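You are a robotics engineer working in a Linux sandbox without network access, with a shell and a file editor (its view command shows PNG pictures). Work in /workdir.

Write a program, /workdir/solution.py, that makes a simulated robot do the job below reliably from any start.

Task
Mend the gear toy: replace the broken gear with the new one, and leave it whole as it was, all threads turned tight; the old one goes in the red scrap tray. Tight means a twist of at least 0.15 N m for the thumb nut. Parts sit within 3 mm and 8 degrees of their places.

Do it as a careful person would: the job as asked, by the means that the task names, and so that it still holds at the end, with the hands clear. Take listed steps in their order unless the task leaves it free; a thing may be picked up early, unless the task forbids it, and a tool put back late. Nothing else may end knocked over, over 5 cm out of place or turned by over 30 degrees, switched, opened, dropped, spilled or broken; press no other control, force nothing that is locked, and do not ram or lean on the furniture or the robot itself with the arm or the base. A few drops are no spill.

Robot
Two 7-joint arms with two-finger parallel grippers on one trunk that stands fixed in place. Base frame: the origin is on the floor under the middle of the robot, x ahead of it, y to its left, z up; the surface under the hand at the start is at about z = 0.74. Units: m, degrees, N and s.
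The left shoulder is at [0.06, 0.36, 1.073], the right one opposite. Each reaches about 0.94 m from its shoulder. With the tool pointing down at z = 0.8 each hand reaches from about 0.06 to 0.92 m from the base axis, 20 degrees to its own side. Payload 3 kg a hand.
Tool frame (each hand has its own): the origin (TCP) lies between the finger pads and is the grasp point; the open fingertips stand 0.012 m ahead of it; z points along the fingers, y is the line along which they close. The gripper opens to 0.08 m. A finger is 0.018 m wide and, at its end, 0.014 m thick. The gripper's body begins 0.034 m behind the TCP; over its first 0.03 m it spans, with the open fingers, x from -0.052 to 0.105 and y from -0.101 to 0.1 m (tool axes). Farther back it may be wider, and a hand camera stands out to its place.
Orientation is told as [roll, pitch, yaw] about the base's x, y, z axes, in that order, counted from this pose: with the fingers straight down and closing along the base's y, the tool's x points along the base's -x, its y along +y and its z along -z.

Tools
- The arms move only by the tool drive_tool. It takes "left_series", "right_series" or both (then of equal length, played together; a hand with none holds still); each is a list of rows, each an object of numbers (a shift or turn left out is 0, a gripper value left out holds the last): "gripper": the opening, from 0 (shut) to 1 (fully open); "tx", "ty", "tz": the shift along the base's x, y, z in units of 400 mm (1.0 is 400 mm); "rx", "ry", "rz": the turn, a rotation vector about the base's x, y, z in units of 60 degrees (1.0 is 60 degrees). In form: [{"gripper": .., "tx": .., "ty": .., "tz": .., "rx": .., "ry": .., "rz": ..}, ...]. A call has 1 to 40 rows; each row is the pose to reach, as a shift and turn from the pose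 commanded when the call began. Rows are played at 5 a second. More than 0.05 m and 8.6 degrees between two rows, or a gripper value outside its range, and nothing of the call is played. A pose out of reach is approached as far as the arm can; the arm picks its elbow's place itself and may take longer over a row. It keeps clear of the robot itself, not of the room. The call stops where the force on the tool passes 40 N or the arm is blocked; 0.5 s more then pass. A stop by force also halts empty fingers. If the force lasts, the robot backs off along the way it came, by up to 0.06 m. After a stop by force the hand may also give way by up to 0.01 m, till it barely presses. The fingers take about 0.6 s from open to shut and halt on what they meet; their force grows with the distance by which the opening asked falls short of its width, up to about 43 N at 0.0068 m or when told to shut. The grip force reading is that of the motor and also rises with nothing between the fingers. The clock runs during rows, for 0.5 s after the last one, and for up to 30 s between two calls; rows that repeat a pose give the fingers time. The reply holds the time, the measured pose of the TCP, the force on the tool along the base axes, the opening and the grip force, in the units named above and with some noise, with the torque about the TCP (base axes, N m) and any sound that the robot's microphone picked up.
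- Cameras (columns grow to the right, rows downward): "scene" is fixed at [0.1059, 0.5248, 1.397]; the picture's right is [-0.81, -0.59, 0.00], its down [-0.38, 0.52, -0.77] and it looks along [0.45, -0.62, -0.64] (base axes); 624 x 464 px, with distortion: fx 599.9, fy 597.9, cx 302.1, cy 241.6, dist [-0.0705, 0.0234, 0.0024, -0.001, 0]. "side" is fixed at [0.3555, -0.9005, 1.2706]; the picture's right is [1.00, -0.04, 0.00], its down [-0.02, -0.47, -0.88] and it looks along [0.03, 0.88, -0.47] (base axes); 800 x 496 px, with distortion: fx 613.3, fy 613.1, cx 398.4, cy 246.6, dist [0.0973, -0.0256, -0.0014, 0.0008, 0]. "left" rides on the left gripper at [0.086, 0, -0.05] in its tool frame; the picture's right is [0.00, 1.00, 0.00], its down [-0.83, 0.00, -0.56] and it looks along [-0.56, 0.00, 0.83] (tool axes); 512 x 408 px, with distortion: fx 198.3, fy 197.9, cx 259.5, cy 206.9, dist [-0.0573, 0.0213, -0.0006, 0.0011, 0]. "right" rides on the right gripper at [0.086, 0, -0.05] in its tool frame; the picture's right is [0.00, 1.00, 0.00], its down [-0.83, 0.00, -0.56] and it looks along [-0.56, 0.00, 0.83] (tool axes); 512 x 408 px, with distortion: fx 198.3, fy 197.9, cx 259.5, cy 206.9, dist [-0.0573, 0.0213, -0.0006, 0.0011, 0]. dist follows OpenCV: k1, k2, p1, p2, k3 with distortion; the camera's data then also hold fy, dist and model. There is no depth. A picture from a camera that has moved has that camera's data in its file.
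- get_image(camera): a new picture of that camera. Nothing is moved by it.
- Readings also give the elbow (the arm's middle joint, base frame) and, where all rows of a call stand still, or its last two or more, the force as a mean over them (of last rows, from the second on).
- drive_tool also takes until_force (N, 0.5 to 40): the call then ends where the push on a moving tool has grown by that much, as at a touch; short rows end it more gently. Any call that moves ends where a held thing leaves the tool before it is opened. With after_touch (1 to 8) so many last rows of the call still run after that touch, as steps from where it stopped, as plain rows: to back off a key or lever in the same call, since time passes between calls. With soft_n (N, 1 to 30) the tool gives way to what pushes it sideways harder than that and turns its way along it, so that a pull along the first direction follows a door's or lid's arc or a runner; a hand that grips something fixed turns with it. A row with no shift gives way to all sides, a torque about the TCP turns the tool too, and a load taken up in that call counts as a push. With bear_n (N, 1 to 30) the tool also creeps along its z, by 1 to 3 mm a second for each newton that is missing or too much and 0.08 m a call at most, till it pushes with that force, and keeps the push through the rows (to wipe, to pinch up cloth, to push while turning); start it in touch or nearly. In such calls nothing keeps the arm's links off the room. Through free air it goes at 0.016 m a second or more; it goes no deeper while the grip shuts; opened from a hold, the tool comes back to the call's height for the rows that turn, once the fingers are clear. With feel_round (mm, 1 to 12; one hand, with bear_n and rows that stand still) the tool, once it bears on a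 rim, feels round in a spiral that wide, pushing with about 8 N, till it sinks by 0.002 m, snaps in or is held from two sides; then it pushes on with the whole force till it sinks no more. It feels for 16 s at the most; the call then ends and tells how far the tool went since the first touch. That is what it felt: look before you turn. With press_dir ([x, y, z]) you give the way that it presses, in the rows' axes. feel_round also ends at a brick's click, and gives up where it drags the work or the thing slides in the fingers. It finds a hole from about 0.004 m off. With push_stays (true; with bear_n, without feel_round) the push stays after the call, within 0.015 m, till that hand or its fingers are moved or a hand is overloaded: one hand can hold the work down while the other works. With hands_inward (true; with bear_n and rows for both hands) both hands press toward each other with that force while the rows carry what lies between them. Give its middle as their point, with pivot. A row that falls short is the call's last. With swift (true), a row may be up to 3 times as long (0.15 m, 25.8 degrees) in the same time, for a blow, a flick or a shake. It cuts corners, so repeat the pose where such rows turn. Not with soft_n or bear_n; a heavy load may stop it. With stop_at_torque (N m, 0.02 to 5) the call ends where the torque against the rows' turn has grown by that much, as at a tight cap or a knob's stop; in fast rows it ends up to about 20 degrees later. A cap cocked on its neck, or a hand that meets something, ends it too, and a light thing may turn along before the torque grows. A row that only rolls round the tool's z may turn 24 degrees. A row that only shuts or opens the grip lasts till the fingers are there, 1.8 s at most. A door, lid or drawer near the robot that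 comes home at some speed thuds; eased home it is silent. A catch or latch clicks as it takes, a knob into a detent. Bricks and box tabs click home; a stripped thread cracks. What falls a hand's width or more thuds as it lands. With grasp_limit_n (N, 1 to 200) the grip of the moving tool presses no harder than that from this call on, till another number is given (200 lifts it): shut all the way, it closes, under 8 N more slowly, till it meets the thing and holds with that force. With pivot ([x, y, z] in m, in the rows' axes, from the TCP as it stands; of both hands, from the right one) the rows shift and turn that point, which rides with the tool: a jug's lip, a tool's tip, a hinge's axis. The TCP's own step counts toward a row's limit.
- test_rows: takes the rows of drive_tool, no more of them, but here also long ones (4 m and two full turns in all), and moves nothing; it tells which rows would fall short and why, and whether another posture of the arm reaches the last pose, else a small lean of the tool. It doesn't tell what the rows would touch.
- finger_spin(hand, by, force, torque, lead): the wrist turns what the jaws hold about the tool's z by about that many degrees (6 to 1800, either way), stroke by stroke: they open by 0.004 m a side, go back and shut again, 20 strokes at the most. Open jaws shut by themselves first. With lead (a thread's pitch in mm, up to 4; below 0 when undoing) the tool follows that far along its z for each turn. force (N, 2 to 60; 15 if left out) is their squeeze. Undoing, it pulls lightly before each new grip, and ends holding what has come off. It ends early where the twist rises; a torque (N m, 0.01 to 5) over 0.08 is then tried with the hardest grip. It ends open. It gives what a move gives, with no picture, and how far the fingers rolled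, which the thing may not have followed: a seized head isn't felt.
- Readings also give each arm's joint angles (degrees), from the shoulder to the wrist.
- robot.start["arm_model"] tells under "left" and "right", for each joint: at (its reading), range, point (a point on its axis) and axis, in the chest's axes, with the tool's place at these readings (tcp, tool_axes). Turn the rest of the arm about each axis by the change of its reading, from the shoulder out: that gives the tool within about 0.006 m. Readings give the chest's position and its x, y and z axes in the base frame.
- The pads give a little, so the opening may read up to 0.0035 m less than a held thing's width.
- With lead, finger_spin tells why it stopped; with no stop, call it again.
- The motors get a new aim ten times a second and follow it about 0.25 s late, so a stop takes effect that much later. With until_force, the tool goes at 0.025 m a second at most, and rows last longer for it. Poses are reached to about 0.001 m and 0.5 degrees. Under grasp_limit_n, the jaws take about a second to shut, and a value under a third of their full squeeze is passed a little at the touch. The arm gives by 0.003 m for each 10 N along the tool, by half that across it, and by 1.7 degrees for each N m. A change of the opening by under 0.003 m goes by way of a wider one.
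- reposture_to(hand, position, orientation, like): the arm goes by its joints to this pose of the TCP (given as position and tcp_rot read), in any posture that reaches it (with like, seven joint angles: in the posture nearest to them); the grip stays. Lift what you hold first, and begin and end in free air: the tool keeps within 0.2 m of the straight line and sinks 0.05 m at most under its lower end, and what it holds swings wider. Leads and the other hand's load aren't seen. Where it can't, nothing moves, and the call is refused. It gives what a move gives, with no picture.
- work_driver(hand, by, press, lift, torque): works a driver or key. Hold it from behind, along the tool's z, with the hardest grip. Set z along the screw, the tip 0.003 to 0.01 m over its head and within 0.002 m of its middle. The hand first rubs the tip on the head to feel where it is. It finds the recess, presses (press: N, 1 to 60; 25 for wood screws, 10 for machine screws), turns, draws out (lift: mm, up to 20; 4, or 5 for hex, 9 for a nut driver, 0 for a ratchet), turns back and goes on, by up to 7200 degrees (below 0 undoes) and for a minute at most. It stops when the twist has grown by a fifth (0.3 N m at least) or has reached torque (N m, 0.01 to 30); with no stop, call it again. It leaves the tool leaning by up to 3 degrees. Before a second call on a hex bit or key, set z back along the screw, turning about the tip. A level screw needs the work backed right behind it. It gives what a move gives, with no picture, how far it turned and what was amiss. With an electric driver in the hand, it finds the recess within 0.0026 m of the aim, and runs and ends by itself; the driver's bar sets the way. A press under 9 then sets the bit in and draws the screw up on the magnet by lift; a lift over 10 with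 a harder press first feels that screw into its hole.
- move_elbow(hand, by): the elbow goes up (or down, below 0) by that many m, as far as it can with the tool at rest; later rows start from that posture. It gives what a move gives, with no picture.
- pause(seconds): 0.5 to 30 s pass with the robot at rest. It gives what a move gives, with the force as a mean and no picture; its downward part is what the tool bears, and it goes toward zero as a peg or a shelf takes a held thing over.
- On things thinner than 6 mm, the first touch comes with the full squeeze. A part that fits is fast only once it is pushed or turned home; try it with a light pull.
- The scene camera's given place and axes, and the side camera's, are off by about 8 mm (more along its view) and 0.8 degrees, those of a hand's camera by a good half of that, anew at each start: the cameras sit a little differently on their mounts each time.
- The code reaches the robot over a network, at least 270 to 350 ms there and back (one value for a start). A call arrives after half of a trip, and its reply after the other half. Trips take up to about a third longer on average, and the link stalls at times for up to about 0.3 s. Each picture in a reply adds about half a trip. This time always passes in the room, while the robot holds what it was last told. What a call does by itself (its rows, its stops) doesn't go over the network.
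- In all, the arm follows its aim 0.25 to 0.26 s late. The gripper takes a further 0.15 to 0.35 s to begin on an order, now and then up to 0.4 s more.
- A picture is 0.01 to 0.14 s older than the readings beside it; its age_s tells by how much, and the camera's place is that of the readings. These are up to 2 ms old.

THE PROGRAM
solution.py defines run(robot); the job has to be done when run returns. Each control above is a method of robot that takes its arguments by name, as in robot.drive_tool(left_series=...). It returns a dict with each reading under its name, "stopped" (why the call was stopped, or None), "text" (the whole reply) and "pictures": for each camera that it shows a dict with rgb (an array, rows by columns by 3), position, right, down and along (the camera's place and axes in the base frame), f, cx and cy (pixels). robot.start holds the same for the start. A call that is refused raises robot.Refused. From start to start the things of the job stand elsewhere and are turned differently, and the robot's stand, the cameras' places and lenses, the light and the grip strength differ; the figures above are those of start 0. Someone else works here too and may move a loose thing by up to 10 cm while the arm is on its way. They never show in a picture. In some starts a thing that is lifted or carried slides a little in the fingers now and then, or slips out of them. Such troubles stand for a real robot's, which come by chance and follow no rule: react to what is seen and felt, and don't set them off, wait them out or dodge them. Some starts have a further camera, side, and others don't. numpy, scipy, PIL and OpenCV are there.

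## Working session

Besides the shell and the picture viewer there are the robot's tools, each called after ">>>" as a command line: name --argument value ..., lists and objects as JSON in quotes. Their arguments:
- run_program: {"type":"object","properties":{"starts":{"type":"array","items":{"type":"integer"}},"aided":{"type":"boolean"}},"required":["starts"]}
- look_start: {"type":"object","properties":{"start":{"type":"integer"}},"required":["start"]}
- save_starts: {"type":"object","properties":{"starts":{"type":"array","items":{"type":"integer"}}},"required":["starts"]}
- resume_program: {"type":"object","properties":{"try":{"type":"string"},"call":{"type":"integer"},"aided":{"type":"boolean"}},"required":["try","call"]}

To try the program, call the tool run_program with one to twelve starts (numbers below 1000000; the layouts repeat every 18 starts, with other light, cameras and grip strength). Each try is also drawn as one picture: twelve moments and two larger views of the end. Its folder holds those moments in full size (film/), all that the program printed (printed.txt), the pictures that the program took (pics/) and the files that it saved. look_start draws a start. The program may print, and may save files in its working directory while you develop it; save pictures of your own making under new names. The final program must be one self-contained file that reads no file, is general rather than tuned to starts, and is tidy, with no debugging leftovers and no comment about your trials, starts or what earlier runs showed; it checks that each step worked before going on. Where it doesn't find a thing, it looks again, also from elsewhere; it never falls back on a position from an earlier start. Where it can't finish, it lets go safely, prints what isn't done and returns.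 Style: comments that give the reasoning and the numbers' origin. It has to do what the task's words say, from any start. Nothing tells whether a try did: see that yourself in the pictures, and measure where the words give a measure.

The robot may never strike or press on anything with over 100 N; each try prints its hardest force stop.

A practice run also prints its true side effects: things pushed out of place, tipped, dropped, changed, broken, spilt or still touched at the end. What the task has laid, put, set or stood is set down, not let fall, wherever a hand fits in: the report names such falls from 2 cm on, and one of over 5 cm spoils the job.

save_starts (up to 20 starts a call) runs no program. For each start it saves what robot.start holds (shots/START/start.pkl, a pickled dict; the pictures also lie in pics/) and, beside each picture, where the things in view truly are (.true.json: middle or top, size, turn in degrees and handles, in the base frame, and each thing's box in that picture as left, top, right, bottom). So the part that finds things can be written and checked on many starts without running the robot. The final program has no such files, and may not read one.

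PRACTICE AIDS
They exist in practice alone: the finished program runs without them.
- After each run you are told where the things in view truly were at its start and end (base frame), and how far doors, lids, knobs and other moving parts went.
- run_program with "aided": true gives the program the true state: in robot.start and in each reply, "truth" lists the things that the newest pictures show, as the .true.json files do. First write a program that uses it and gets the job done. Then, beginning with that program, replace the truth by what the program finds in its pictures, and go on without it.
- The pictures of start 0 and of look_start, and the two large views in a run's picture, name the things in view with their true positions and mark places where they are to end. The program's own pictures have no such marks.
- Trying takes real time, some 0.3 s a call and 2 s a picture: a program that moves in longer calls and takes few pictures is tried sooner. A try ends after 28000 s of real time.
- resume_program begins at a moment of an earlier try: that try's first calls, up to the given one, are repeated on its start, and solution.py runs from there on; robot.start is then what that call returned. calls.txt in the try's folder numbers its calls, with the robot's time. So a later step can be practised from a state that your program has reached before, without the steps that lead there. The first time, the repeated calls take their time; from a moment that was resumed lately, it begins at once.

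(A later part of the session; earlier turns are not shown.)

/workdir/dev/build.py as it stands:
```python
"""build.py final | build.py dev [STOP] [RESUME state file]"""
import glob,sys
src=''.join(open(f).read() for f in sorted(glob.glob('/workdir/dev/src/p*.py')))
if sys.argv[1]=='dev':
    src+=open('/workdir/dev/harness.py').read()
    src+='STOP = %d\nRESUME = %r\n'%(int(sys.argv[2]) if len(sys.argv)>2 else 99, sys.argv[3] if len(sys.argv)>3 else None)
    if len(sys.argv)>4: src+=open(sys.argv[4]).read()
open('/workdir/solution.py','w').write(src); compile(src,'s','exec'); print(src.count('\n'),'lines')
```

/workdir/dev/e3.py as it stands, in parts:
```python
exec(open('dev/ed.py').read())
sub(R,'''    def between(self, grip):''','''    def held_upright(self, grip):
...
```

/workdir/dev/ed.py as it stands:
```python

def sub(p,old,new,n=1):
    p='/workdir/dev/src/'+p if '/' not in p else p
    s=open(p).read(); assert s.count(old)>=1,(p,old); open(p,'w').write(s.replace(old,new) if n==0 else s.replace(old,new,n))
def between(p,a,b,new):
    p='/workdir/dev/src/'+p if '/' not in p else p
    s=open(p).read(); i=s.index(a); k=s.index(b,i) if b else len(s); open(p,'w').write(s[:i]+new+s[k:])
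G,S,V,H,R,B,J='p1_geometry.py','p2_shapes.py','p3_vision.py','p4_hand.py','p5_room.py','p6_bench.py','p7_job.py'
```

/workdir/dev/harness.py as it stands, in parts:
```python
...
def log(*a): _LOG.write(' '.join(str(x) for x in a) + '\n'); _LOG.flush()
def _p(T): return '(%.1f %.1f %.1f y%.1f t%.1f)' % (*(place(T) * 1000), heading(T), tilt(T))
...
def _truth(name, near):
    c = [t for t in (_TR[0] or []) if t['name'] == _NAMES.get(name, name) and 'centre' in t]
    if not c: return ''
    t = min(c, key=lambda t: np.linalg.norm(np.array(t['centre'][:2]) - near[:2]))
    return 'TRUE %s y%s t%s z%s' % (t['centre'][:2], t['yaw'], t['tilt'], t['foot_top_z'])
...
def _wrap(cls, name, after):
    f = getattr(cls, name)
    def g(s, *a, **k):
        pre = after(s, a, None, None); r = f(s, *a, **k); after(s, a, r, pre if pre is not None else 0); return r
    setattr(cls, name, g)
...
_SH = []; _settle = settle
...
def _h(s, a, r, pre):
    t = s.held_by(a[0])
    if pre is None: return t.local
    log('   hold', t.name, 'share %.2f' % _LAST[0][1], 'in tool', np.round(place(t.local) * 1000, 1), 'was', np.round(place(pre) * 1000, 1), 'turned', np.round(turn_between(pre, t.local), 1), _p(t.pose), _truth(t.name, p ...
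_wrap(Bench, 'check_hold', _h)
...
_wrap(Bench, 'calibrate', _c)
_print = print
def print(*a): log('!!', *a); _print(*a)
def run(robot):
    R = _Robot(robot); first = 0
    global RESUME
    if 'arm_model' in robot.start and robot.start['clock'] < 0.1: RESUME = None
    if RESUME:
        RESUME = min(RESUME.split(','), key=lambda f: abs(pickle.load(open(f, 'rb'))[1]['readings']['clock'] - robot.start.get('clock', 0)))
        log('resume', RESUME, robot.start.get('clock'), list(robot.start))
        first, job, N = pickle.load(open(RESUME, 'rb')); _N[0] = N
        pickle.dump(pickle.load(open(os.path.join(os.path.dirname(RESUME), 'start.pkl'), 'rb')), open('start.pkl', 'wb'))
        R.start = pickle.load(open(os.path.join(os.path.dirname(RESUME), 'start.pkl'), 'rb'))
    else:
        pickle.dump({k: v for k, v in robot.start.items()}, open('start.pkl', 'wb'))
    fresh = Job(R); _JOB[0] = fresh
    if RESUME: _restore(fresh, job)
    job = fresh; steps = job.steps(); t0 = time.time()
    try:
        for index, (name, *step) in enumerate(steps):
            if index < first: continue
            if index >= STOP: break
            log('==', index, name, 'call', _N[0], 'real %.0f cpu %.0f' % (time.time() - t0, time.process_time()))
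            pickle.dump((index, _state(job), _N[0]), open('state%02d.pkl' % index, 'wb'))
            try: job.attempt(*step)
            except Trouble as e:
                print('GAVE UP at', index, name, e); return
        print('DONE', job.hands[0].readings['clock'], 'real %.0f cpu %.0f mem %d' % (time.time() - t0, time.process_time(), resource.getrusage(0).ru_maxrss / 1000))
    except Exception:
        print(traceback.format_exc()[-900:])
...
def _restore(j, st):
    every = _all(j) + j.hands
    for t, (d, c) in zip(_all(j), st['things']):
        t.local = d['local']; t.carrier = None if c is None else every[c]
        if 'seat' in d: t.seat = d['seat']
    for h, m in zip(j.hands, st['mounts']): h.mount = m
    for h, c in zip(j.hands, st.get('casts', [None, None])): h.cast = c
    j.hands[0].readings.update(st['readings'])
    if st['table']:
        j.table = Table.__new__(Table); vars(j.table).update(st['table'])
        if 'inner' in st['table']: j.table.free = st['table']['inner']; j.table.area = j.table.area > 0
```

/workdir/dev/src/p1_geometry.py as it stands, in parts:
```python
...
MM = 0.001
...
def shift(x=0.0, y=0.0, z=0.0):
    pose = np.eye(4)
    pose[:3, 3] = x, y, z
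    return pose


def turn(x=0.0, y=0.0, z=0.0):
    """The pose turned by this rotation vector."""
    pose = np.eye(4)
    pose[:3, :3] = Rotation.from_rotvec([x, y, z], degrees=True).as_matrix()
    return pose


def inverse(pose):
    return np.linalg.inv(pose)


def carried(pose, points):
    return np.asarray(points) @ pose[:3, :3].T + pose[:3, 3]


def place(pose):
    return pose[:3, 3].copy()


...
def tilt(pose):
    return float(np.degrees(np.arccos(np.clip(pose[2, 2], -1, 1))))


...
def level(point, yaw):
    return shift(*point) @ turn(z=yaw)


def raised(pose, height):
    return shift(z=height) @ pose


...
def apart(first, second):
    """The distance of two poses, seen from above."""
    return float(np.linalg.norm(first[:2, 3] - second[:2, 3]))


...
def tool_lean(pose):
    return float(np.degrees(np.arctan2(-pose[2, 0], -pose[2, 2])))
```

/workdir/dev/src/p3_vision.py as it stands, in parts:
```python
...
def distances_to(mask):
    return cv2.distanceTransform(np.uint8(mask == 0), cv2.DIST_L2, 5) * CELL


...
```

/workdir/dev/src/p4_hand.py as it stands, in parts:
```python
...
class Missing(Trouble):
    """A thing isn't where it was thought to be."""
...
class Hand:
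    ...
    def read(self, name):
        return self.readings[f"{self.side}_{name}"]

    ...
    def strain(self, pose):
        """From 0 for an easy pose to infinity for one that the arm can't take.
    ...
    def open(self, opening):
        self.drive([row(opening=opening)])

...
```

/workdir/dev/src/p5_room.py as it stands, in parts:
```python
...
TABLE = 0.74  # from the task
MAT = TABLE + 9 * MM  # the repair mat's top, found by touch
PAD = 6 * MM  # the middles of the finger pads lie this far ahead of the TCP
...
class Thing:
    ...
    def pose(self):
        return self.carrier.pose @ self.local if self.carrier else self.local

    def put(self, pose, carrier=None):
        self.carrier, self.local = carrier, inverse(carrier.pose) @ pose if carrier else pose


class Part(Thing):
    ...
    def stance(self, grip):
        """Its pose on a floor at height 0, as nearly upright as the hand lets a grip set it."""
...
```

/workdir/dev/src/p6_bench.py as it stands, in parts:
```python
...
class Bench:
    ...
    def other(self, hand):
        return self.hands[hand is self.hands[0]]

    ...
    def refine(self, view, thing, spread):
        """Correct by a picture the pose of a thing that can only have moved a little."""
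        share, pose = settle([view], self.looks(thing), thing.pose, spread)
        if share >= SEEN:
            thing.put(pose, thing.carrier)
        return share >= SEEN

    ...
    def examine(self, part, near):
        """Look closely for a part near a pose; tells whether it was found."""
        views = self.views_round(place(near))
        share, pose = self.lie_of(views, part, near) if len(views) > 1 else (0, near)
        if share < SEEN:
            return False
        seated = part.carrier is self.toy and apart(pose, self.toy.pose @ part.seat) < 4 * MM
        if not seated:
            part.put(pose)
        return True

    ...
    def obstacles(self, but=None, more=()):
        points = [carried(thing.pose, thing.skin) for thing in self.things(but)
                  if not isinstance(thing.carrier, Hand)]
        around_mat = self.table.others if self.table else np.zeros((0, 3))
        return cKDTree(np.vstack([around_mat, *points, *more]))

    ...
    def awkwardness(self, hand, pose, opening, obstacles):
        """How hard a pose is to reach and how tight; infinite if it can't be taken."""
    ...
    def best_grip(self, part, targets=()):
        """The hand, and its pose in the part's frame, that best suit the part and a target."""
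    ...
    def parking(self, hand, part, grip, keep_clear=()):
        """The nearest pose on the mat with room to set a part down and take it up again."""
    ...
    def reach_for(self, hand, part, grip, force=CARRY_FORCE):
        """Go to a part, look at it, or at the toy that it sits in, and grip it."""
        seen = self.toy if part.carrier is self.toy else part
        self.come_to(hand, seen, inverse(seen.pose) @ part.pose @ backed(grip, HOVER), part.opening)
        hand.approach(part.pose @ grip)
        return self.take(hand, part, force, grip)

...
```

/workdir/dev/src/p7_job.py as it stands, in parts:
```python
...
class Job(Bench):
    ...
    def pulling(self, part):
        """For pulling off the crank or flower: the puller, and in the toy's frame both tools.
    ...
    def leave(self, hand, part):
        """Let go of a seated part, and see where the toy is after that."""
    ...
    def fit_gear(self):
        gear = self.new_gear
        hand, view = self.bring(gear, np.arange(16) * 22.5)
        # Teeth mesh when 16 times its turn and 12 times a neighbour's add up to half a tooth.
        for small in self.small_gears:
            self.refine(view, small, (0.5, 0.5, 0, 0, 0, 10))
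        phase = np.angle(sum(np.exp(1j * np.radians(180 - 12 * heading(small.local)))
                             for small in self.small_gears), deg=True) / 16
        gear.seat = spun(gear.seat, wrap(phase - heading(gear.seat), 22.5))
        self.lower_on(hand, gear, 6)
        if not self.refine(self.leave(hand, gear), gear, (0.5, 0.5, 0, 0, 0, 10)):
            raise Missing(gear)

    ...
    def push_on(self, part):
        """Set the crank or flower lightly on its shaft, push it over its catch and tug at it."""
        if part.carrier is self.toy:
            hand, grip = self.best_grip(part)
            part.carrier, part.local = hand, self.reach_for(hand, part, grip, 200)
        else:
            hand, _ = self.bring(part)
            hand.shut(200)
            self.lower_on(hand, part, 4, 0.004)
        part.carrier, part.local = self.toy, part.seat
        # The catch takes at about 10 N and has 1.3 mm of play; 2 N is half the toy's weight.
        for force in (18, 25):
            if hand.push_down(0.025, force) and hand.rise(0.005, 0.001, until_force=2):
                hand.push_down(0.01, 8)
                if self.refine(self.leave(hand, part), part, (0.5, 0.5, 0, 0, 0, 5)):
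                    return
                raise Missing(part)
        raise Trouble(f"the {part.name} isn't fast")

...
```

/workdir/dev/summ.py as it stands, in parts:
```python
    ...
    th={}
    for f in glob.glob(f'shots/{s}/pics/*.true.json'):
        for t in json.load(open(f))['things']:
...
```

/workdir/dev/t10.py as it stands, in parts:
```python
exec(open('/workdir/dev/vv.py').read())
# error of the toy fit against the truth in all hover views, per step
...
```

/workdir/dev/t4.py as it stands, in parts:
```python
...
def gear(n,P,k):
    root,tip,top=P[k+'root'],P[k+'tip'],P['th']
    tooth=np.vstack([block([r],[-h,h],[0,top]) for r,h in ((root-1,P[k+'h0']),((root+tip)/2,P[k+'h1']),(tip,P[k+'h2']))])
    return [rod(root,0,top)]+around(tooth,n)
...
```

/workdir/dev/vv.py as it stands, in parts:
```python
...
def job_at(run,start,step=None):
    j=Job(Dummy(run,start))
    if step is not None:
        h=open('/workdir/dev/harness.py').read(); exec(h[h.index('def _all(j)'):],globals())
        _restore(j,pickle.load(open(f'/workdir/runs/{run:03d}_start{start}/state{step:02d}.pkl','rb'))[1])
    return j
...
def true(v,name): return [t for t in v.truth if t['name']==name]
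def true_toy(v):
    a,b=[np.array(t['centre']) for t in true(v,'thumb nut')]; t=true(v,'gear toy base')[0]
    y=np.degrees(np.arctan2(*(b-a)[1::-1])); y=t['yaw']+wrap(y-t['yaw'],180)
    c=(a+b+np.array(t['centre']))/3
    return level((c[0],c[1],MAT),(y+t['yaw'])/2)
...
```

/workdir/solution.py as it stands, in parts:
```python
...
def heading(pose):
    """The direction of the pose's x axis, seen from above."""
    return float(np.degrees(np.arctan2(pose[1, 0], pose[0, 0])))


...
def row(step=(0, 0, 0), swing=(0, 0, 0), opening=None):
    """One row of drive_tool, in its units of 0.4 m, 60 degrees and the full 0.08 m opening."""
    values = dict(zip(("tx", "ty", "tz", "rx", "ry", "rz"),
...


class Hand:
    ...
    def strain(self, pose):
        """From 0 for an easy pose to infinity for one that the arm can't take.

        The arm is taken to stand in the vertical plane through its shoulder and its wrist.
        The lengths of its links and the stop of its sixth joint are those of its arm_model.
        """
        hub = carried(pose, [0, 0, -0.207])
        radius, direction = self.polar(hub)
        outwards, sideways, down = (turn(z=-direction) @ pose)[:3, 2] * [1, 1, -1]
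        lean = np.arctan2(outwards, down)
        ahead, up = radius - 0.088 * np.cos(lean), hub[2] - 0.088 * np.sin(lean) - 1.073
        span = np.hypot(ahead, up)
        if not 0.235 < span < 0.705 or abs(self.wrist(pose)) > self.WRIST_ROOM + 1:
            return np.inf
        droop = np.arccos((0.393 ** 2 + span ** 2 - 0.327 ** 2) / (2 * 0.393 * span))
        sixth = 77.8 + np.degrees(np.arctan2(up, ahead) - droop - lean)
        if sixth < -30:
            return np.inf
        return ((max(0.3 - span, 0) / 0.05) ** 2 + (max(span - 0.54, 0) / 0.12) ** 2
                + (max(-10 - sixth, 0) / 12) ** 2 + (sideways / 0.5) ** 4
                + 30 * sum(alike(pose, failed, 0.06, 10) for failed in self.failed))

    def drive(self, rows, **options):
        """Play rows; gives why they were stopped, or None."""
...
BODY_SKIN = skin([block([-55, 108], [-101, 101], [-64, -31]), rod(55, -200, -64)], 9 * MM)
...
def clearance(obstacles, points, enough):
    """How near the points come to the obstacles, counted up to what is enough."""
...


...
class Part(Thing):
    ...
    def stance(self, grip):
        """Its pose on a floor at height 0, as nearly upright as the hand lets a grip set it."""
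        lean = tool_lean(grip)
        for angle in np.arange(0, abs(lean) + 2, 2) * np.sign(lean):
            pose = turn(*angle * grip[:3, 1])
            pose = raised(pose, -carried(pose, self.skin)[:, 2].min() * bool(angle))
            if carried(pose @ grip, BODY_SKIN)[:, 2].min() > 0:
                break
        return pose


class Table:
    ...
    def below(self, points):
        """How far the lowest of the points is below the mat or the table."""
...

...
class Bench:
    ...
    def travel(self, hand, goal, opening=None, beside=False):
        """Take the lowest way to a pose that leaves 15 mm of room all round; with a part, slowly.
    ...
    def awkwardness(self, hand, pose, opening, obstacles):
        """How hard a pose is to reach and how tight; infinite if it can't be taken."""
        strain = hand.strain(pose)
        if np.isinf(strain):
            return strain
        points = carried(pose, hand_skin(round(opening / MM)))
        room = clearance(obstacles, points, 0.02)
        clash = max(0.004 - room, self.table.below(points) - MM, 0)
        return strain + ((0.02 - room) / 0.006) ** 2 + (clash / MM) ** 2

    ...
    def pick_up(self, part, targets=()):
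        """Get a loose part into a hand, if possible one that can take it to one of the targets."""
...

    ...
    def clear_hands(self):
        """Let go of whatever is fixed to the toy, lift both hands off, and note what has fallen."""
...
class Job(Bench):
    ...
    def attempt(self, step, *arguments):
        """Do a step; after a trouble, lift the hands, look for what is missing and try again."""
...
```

```bash
cd /workdir; cat > dev/e4.py <<'E'
exec(open('dev/ed.py').read())
sub(B,'''        seated = part.carrier is self.toy and apart(pose, self.toy.pose @ part.seat) < 4 * MM
        if not seated:
            part.put(pose)
''','''        # A nut belongs to the toy for as long as it is on its stud.
        x, y, z = np.abs(place(inverse(self.toy.pose @ part.seat) @ pose))
        if part.carrier is not self.toy or max(x, y, z - part.entry * (part in self.nuts)) > 4 * MM:
            part.put(pose)
''')
sub(J,'''            hand, grip = self.best_grip(part)
            part.carrier, part.local = hand, self.reach_for(hand, part, grip, 200)
''','''            hand, grip = self.best_grip(part)
            self.reach_for(hand, part, grip, 200)
''')
sub(J,'''                if self.refine(self.leave(hand, part), part, (0.5, 0.5, 0, 0, 0, 5)):
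                    return
                raise Missing(part)
''','''                self.leave(hand, part)
                return
''')
sub(J,'''        gear = self.new_gear
        hand, view = self.bring''','''        gear = self.new_gear
        if gear.carrier is self.toy:
            return  # a closer look has shown that it is in its place after all
        hand, view = self.bring''')
E
python3 dev/e4.py; cat > dev/t11.py <<'E'
exec(open('/workdir/dev/vv.py').read())
j=job_at(39,5,3); j.table.heights=np.where(distances_to(j.table.mat)<0.004,MAT,TABLE)
print({p.name:round(p.width*1000,1) for p in j.parts})
# pulling feasibility in all layouts
k=job_at(39,5,1); k.table=j.table
for s in range(18):
    t=[x for f in sorted(glob.glob(f'shots/{s}/pics/*.true.json')) for x in json.load(open(f))['things'] if x['name']=='gear toy base'][0]
    k.toy.put(level((*t['centre'][:2],MAT),t['yaw'])); o=[]
    for p in (k.flower,k.crank):
        h,g,pr=k.pulling(p); o.append('%s lean %d hold %.1f/%.1f pull %.1f/%.1f'%(h.side[0],round(tool_lean(pr)),k.other(h).strain(k.toy.pose@pr),k.other(h).strain(raised(k.toy.pose@pr,.04)),h.strain(k.toy.pose@g),h.strain(raised(k.toy.pose@g,.045))))
    print(s,t['centre'][:2],t['yaw'],*o,sep=' | ')
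def lying(part,R,at):
    P=shift(*at,0)@R; return raised(P,MAT-carried(P,part.skin)[:,2].min())
for part,name,R in ((j.flower,'46',turn(y=46)),(j.flower,'150',turn(y=150)),(j.crank,'44',turn(y=44)),(j.crank,'side',turn(x=90)@turn(z=-7.6)),(j.crank,'143',turn(y=143)),(j.nuts[1],'90',turn(y=90)),(j.nuts[1],'180',turn(y=180)),(j.new_gear,'20',turn(y=20)),(j.new_gear,'141',turn(y=141))):
    keep=part.carrier,part.local
    for yaw in (0,100,200):
        part.put(lying(part,turn(z=yaw)@R,(0.45,-0.22))); t0=time.time()
        try:
            h,g=j.best_grip(part); t1=time.time(); c,P=j.parking(h,part,g)
            print(part.name,name,yaw,h.side,'lean part %.0f world %.0f h %.0f w %.0f awk %.1f'%(tool_lean(g),tool_lean(part.pose@g),1000*carried(g,(0,0,PAD))[2],part.width*1000,j.awkwardness(h,part.pose@g,part.opening,j.obstacles(but=part))),'resid %.0f'%tilt(part.stance(g)),'park %.1f'%c,'%.1fs %.1fs'%(t1-t0,time.time()-t1))
        except Trouble as e: print(part.name,name,yaw,e)
    part.carrier,part.local=keep
E
time python3 dev/t11.py
```

```text
{'crank gear': np.float64(12.2), 'flower gear': np.float64(12.2), 'broken gear': np.float64(17.0), 'cover': np.float64(53.4), 'thumb nut': np.float64(25.3), 'crank': np.float64(21.1), 'flower wheel': np.float64(20.7), 'new gear': np.float64(17.0)}
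0 | [0.394, -0.068] | -114.0 | r lean 32 hold 1.2/1.2 pull 0.3/0.5 | l lean 30 hold 3.3/2.1 pull 0.1/0.1
1 | [0.578, -0.124] | -123.0 | r lean 32 hold 1.6/1.6 pull 0.0/0.0 | l lean 32 hold 0.4/0.3 pull 0.4/0.3
2 | [0.404, -0.146] | -88.0 | r lean 32 hold 0.2/0.2 pull 0.3/0.3 | l lean 32 hold 1.3/1.5 pull 0.0/0.0
3 | [0.437, -0.175] | -100.0 | r lean 32 hold 0.6/0.6 pull 0.2/0.3 | l lean 32 hold 1.2/1.4 pull 0.0/0.0
4 | [0.454, -0.054] | -65.0 | r lean 32 hold 0.6/0.1 pull 0.1/0.1 | l lean 32 hold 1.2/1.2 pull 0.0/0.0
5 | [0.467, -0.05] | -99.0 | r lean 32 hold 0.9/0.9 pull 0.1/0.1 | l lean 32 hold 0.7/0.7 pull 0.0/0.0
6 | [0.38, -0.002] | -85.0 | r lean 32 hold 0.7/0.5 pull 0.1/0.1 | l lean 32 hold 0.8/0.8 pull 0.0/0.0
7 | [0.394, -0.071] | -74.0 | r lean 32 hold 0.7/0.2 pull 0.1/0.1 | l lean 32 hold 1.2/1.2 pull 0.0/0.0
8 | [0.439, -0.078] | -93.0 | r lean 32 hold 0.6/0.6 pull 0.1/0.1 | l lean 32 hold 0.9/0.9 pull 0.0/0.0
9 | [0.475, -0.226] | -71.0 | r lean 32 hold 0.0/0.0 pull 0.1/0.1 | l lean 32 hold 1.0/1.0 pull 0.0/0.0
10 | [0.428, -0.065] | -142.0 | r lean 32 hold 1.0/1.0 pull 0.0/0.1 | l lean 26 hold 2.2/1.0 pull 0.4/0.4
11 | [0.369, -0.26] | -83.0 | r lean 32 hold 0.0/0.0 pull 1.8/inf | l lean 32 hold 1.9/2.2 pull 0.0/0.0
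12 | [0.496, -0.085] | -102.0 | r lean 32 hold 1.0/1.0 pull 0.1/0.1 | l lean 32 hold 0.7/0.7 pull 0.0/0.0
13 | [0.436, -0.205] | -81.0 | r lean 32 hold 0.1/0.1 pull 0.1/0.1 | l lean 32 hold 1.2/1.2 pull 0.0/0.0
14 | [0.387, -0.182] | -81.0 | r lean 32 hold 0.1/0.1 pull 0.6/0.7 | l lean 32 hold 1.5/1.7 pull 0.0/0.0
15 | [0.38, -0.089] | -90.0 | r lean 32 hold 0.4/0.4 pull 0.3/0.4 | l lean 32 hold 1.2/1.5 pull 0.0/0.0
16 | [0.478, 0.022] | -77.0 | r lean 32 hold 0.5/0.5 pull 0.1/0.1 | l lean 32 hold 1.1/1.1 pull 0.0/0.0
17 | [0.434, -0.109] | -47.0 | r lean 32 hold 0.6/0.1 pull 0.1/0.1 | l lean 32 hold 0.8/0.8 pull 0.0/0.0
flower wheel 46 0 right lean part 15 world -31 h 36 w 21 awk 0.0 resid 0 park 0.5 0.2s 0.4s
flower wheel 46 100 left lean part -56 world -10 h 36 w 21 awk 0.5 resid 0 park 3.0 0.3s 1.6s
flower wheel 46 200 left lean part 22 world -24 h 36 w 21 awk 0.7 resid 0 park 1.8 0.2s 3.0s
flower wheel 150 0 right lean part 105 world -45 h 4 w 14 awk 4.0 resid 74 park 1.5 0.7s 0.6s
flower wheel 150 100 left lean part -153 world -3 h 4 w 14 awk 0.9 resid 90 park 3.5 0.4s 2.0s
flower wheel 150 200 left lean part -125 world 25 h 6 w 14 awk 0.8 resid 68 park 3.8 0.7s 3.2s
crank 44 0 right lean part 13 world -31 h 30 w 21 awk 1.3 resid 0 park 1.5 1.5s 1.9s
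crank 44 100 left lean part -54 world -10 h 30 w 21 awk 0.8 resid 0 park 2.9 0.8s 2.8s
crank 44 200 left lean part 20 world -24 h 30 w 21 awk 0.7 resid 0 park 1.9 1.4s 4.7s
crank side 0 right lean part -86 world 4 h 42 w 15 awk 4.7 resid 12 park 3.1 0.9s 7.1s
crank side 100 right lean part -72 world 18 h 42 w 15 awk 17.6 resid 0 park 3.0 1.3s 4.7s
crank side 200 left lean part -72 world 18 h 42 w 15 awk 21.4 resid 0 park 3.3 1.0s 1.1s
crank 143 0 right lean part -118 world 25 h 4 w 21 awk 0.1 resid 66 park 3.2 2.1s 4.7s
crank 143 100 left lean part -139 world 4 h 6 w 21 awk 0.2 resid 80 park 3.1 1.0s 1.9s
crank 143 200 left lean part -118 world 25 h 30 w 21 awk 0.8 resid 56 park 3.6 2.1s 2.6s
thumb nut 90 0 right lean part 45 world -45 h 6 w 25 awk 17.3 resid 22 park 3.6 0.6s 7.4s
thumb nut 90 100 right lean part 45 world -45 h 12 w 25 awk 22.3 resid 20 park 2.4 0.3s 4.3s
thumb nut 90 200 left lean part -65 world 25 h 12 w 25 awk 1.6 resid 20 park 2.9 0.7s 2.6s
thumb nut 180 0 right lean part 135 world -45 h 4 w 25 awk 17.1 resid 110 park 2.4 0.9s 2.6s
thumb nut 180 100 right lean part -155 world 25 h 4 w 25 awk 15.7 resid 110 park 2.6 0.5s 3.6s
thumb nut 180 200 left lean part -155 world 25 h 4 w 25 awk 9.1 resid 110 park 2.9 0.8s 2.6s
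new gear 20 0 right lean part -0 world -5 h 14 w 17 awk 2.9 resid 0 park 0.8 0.5s 0.4s
new gear 20 100 right lean part 24 world 4 h 18 w 17 awk 0.5 resid 0 park 2.3 0.3s 2.7s
new gear 20 200 left lean part -4 world -24 h 18 w 17 awk 0.7 resid 0 park 1.5 0.5s 1.6s
new gear 141 0 right lean part -116 world 25 h 8 w 53 awk 19.8 resid 60 park 3.3 0.9s 3.8s
new gear 141 100 left lean part -116 world 25 h 8 w 53 awk 20.0 resid 60 park 3.0 0.3s 1.5s
new gear 141 200 left lean part -116 world 25 h 10 w 53 awk 4.5 resid 58 park 3.8 0.6s 2.2s
real	1m40.848s
user	1m40.375s
sys	0m0.494s
```

```bash
cd /workdir; cat > dev/e5.py <<'E'
exec(open('dev/ed.py').read())
sub(H,'0.235 < span','0.23 < span')
sub(B,'''        room = clearance(obstacles, points, 0.02)
        clash = max(0.004 - room, self.table.below(points) - MM, 0)
''','''        room, below = clearance(obstacles, points, 0.02), self.table.below(points)
        if below > 3 * MM:
            return np.inf
        clash = max(0.004 - room, 2 * (below - MM), 0)
''')
sub(R,'''            if carried(pose @ grip, BODY_SKIN)[:, 2].min() > 0:''','''            if abs(lean - angle) < 60 and carried(pose @ grip, BODY_SKIN)[:, 2].min() > 0:''')
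sub('/workdir/dev/harness.py','''_print = print''','''def _l(s, a, r, pre):
    if pre is None: _SH.clear(); return 1
    log('   lie', a[1].name, ' '.join('%.2f' % x for x in _SH[-7:]), '-> %.2f' % r[0], _p(r[1]), 'near', _p(a[2]), _truth(a[1].name, place(a[2])))
_wrap(Bench, 'lie_of', _l)
def _g(s, a, r, pre):
    if pre is not None: log('   grip', a[0].name, r[0].side, 'lean part %.0f world %.0f h %.0f w %.0f resid %.0f' % (tool_lean(r[1]), tool_lean(a[0].pose @ r[1]), 1000 * carried(r[1], (0, 0, PAD))[2], a[0].width * 1000, tilt(a[0].stance(r[1]))), 'awk %.1f' % s.awkwardness(r[0], a[0].pose @ r[1], a[0].opening, s.obstacles(but=a[0])))
_wrap(Bench, 'best_grip', _g)
_print = print''')
sub('/workdir/dev/harness.py','''    log('   hold', t.name, 'share %.2f' % _LAST[0][1],''','''    log('   hold', t.name, 'share %.2f' % max(_SH),''')
sub('/workdir/dev/harness.py','''    if pre is None: return t.local''','''    if pre is None: _SH.clear(); return t.local''')
sub('/workdir/dev/harness.py','''            if index >= STOP: break
''','''            if index >= STOP: break
            if 'HOOK' in globals() and HOOK(job, index): break
''')
sub('/workdir/dev/harness.py','''vars(j.table).update(st['table'])
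''','''vars(j.table).update(st['table']); j.table.heights = np.where(distances_to(j.table.mat) < 0.004, MAT, TABLE)
''')
E
python3 dev/e5.py; cat > dev/x_drop.py <<'E'
LAY = [(394,-68,-114),(578,-124,-123),(404,-146,-88),(437,-175,-100),(454,-54,-65),(467,-50,-99),(380,-2,-85),(394,-71,-74),(439,-78,-93),(475,-226,-71),(428,-65,-142),(369,-260,-83),(496,-85,-102),(436,-205,-81),(387,-182,-81),(380,-89,-90),(478,22,-77),(434,-109,-47)]
_L = [None]
PLAN = {3: (3, 'crank flower gear'), 4: (3, 'crank flower gear'), 12: (3, 'flower crank gear'), 13: (3, 'flower crank gear'), 8: (4, 'nut gear crank')}
def HOOK(job, index):
    if index == 1:
        _L[0] = int(np.argmin([np.linalg.norm(np.array(l) - [*place(job.toy.pose)[:2] * 1000, heading(job.toy.pose)]) for l in LAY])); log('layout', _L[0])
    if _L[0] not in PLAN or index != PLAN[_L[0]][0]: return False
    rng = np.random.default_rng(_L[0] + SEED); t0 = job.hands[0].readings['clock']
    parts = [dict(crank=job.crank, flower=job.flower, gear=job.new_gear, nut=job.nuts[1], cover=job.cover)[n] for n in PLAN[_L[0]][1].split()]
    dead = []; k = 0
    while job.hands[0].readings['clock'] < 800 and len(dead) < len(parts):
        part = parts[(0, 1, 0, 2)[k % 4]]; k += 1
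        if part in dead: continue
        def drop():
            hand = job.pick_up(part)
            over = rng.random() < 0.35
            at = carried(job.toy.pose, (rng.uniform(-0.1, 0.1), rng.uniform(-0.04, 0.04), 0)) if over else place(part.pose) + np.r_[rng.uniform(-0.02, 0.02, 2), 0]
            at[2] = MAT + (rng.uniform(0.075, 0.085) if over else rng.uniform(0.03, 0.08))
            a = rng.uniform(0, 6.3); d = np.array([np.cos(a), np.sin(a), 0])
            if not over: d = (carried(job.toy.pose, (0, 0, 0)) - at) * [1, 1, 0] * rng.choice([1, -1]) ; d = carried(turn(z=90), d / np.linalg.norm(d))
            goal = shift(*(at - place(part.pose) - d * 0.03)) @ hand.pose
            job.travel(hand, goal)
            hand.drive([row(d * 0.025, opening=part.opening), row(d * 0.05 + [0, 0, 0.0]), row(d * 0.06 + [0, 0, 0.02])])
            log('DROP', part.name, 'over' if over else 'mat', np.round(at * 1000))
            part.put(level((*at[:2], MAT), heading(part.pose))); job.lost.append(part); job.clear_hands()
        try:
            job.attempt(drop); job.attempt(job.park, part)
            print('OK', part.name, _p(part.pose), _truth(part.name, place(part.pose)))
        except Trouble as e:
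            print('FAILED', part.name, e, _truth(part.name, place(part.pose))); dead.append(part); job.lost.clear(); job.clear_hands()
            if isinstance(part.carrier, Hand): return True
    return True
SEED = 0
E
python3 dev/build.py dev 99 "" dev/x_drop.py; tail -c 300 solution.py | head -3; grep -n "^RESUME" solution.py
```

```text
1946 lines
_p(part.pose), _truth(part.name, place(part.pose)))
        except Trouble as e:
            print('FAILED', part.name, e, _truth(part.name, place(part.pose))); dead.append(part); job.lost.clear(); job.clear_hands()
1913:RESUME = ''
```

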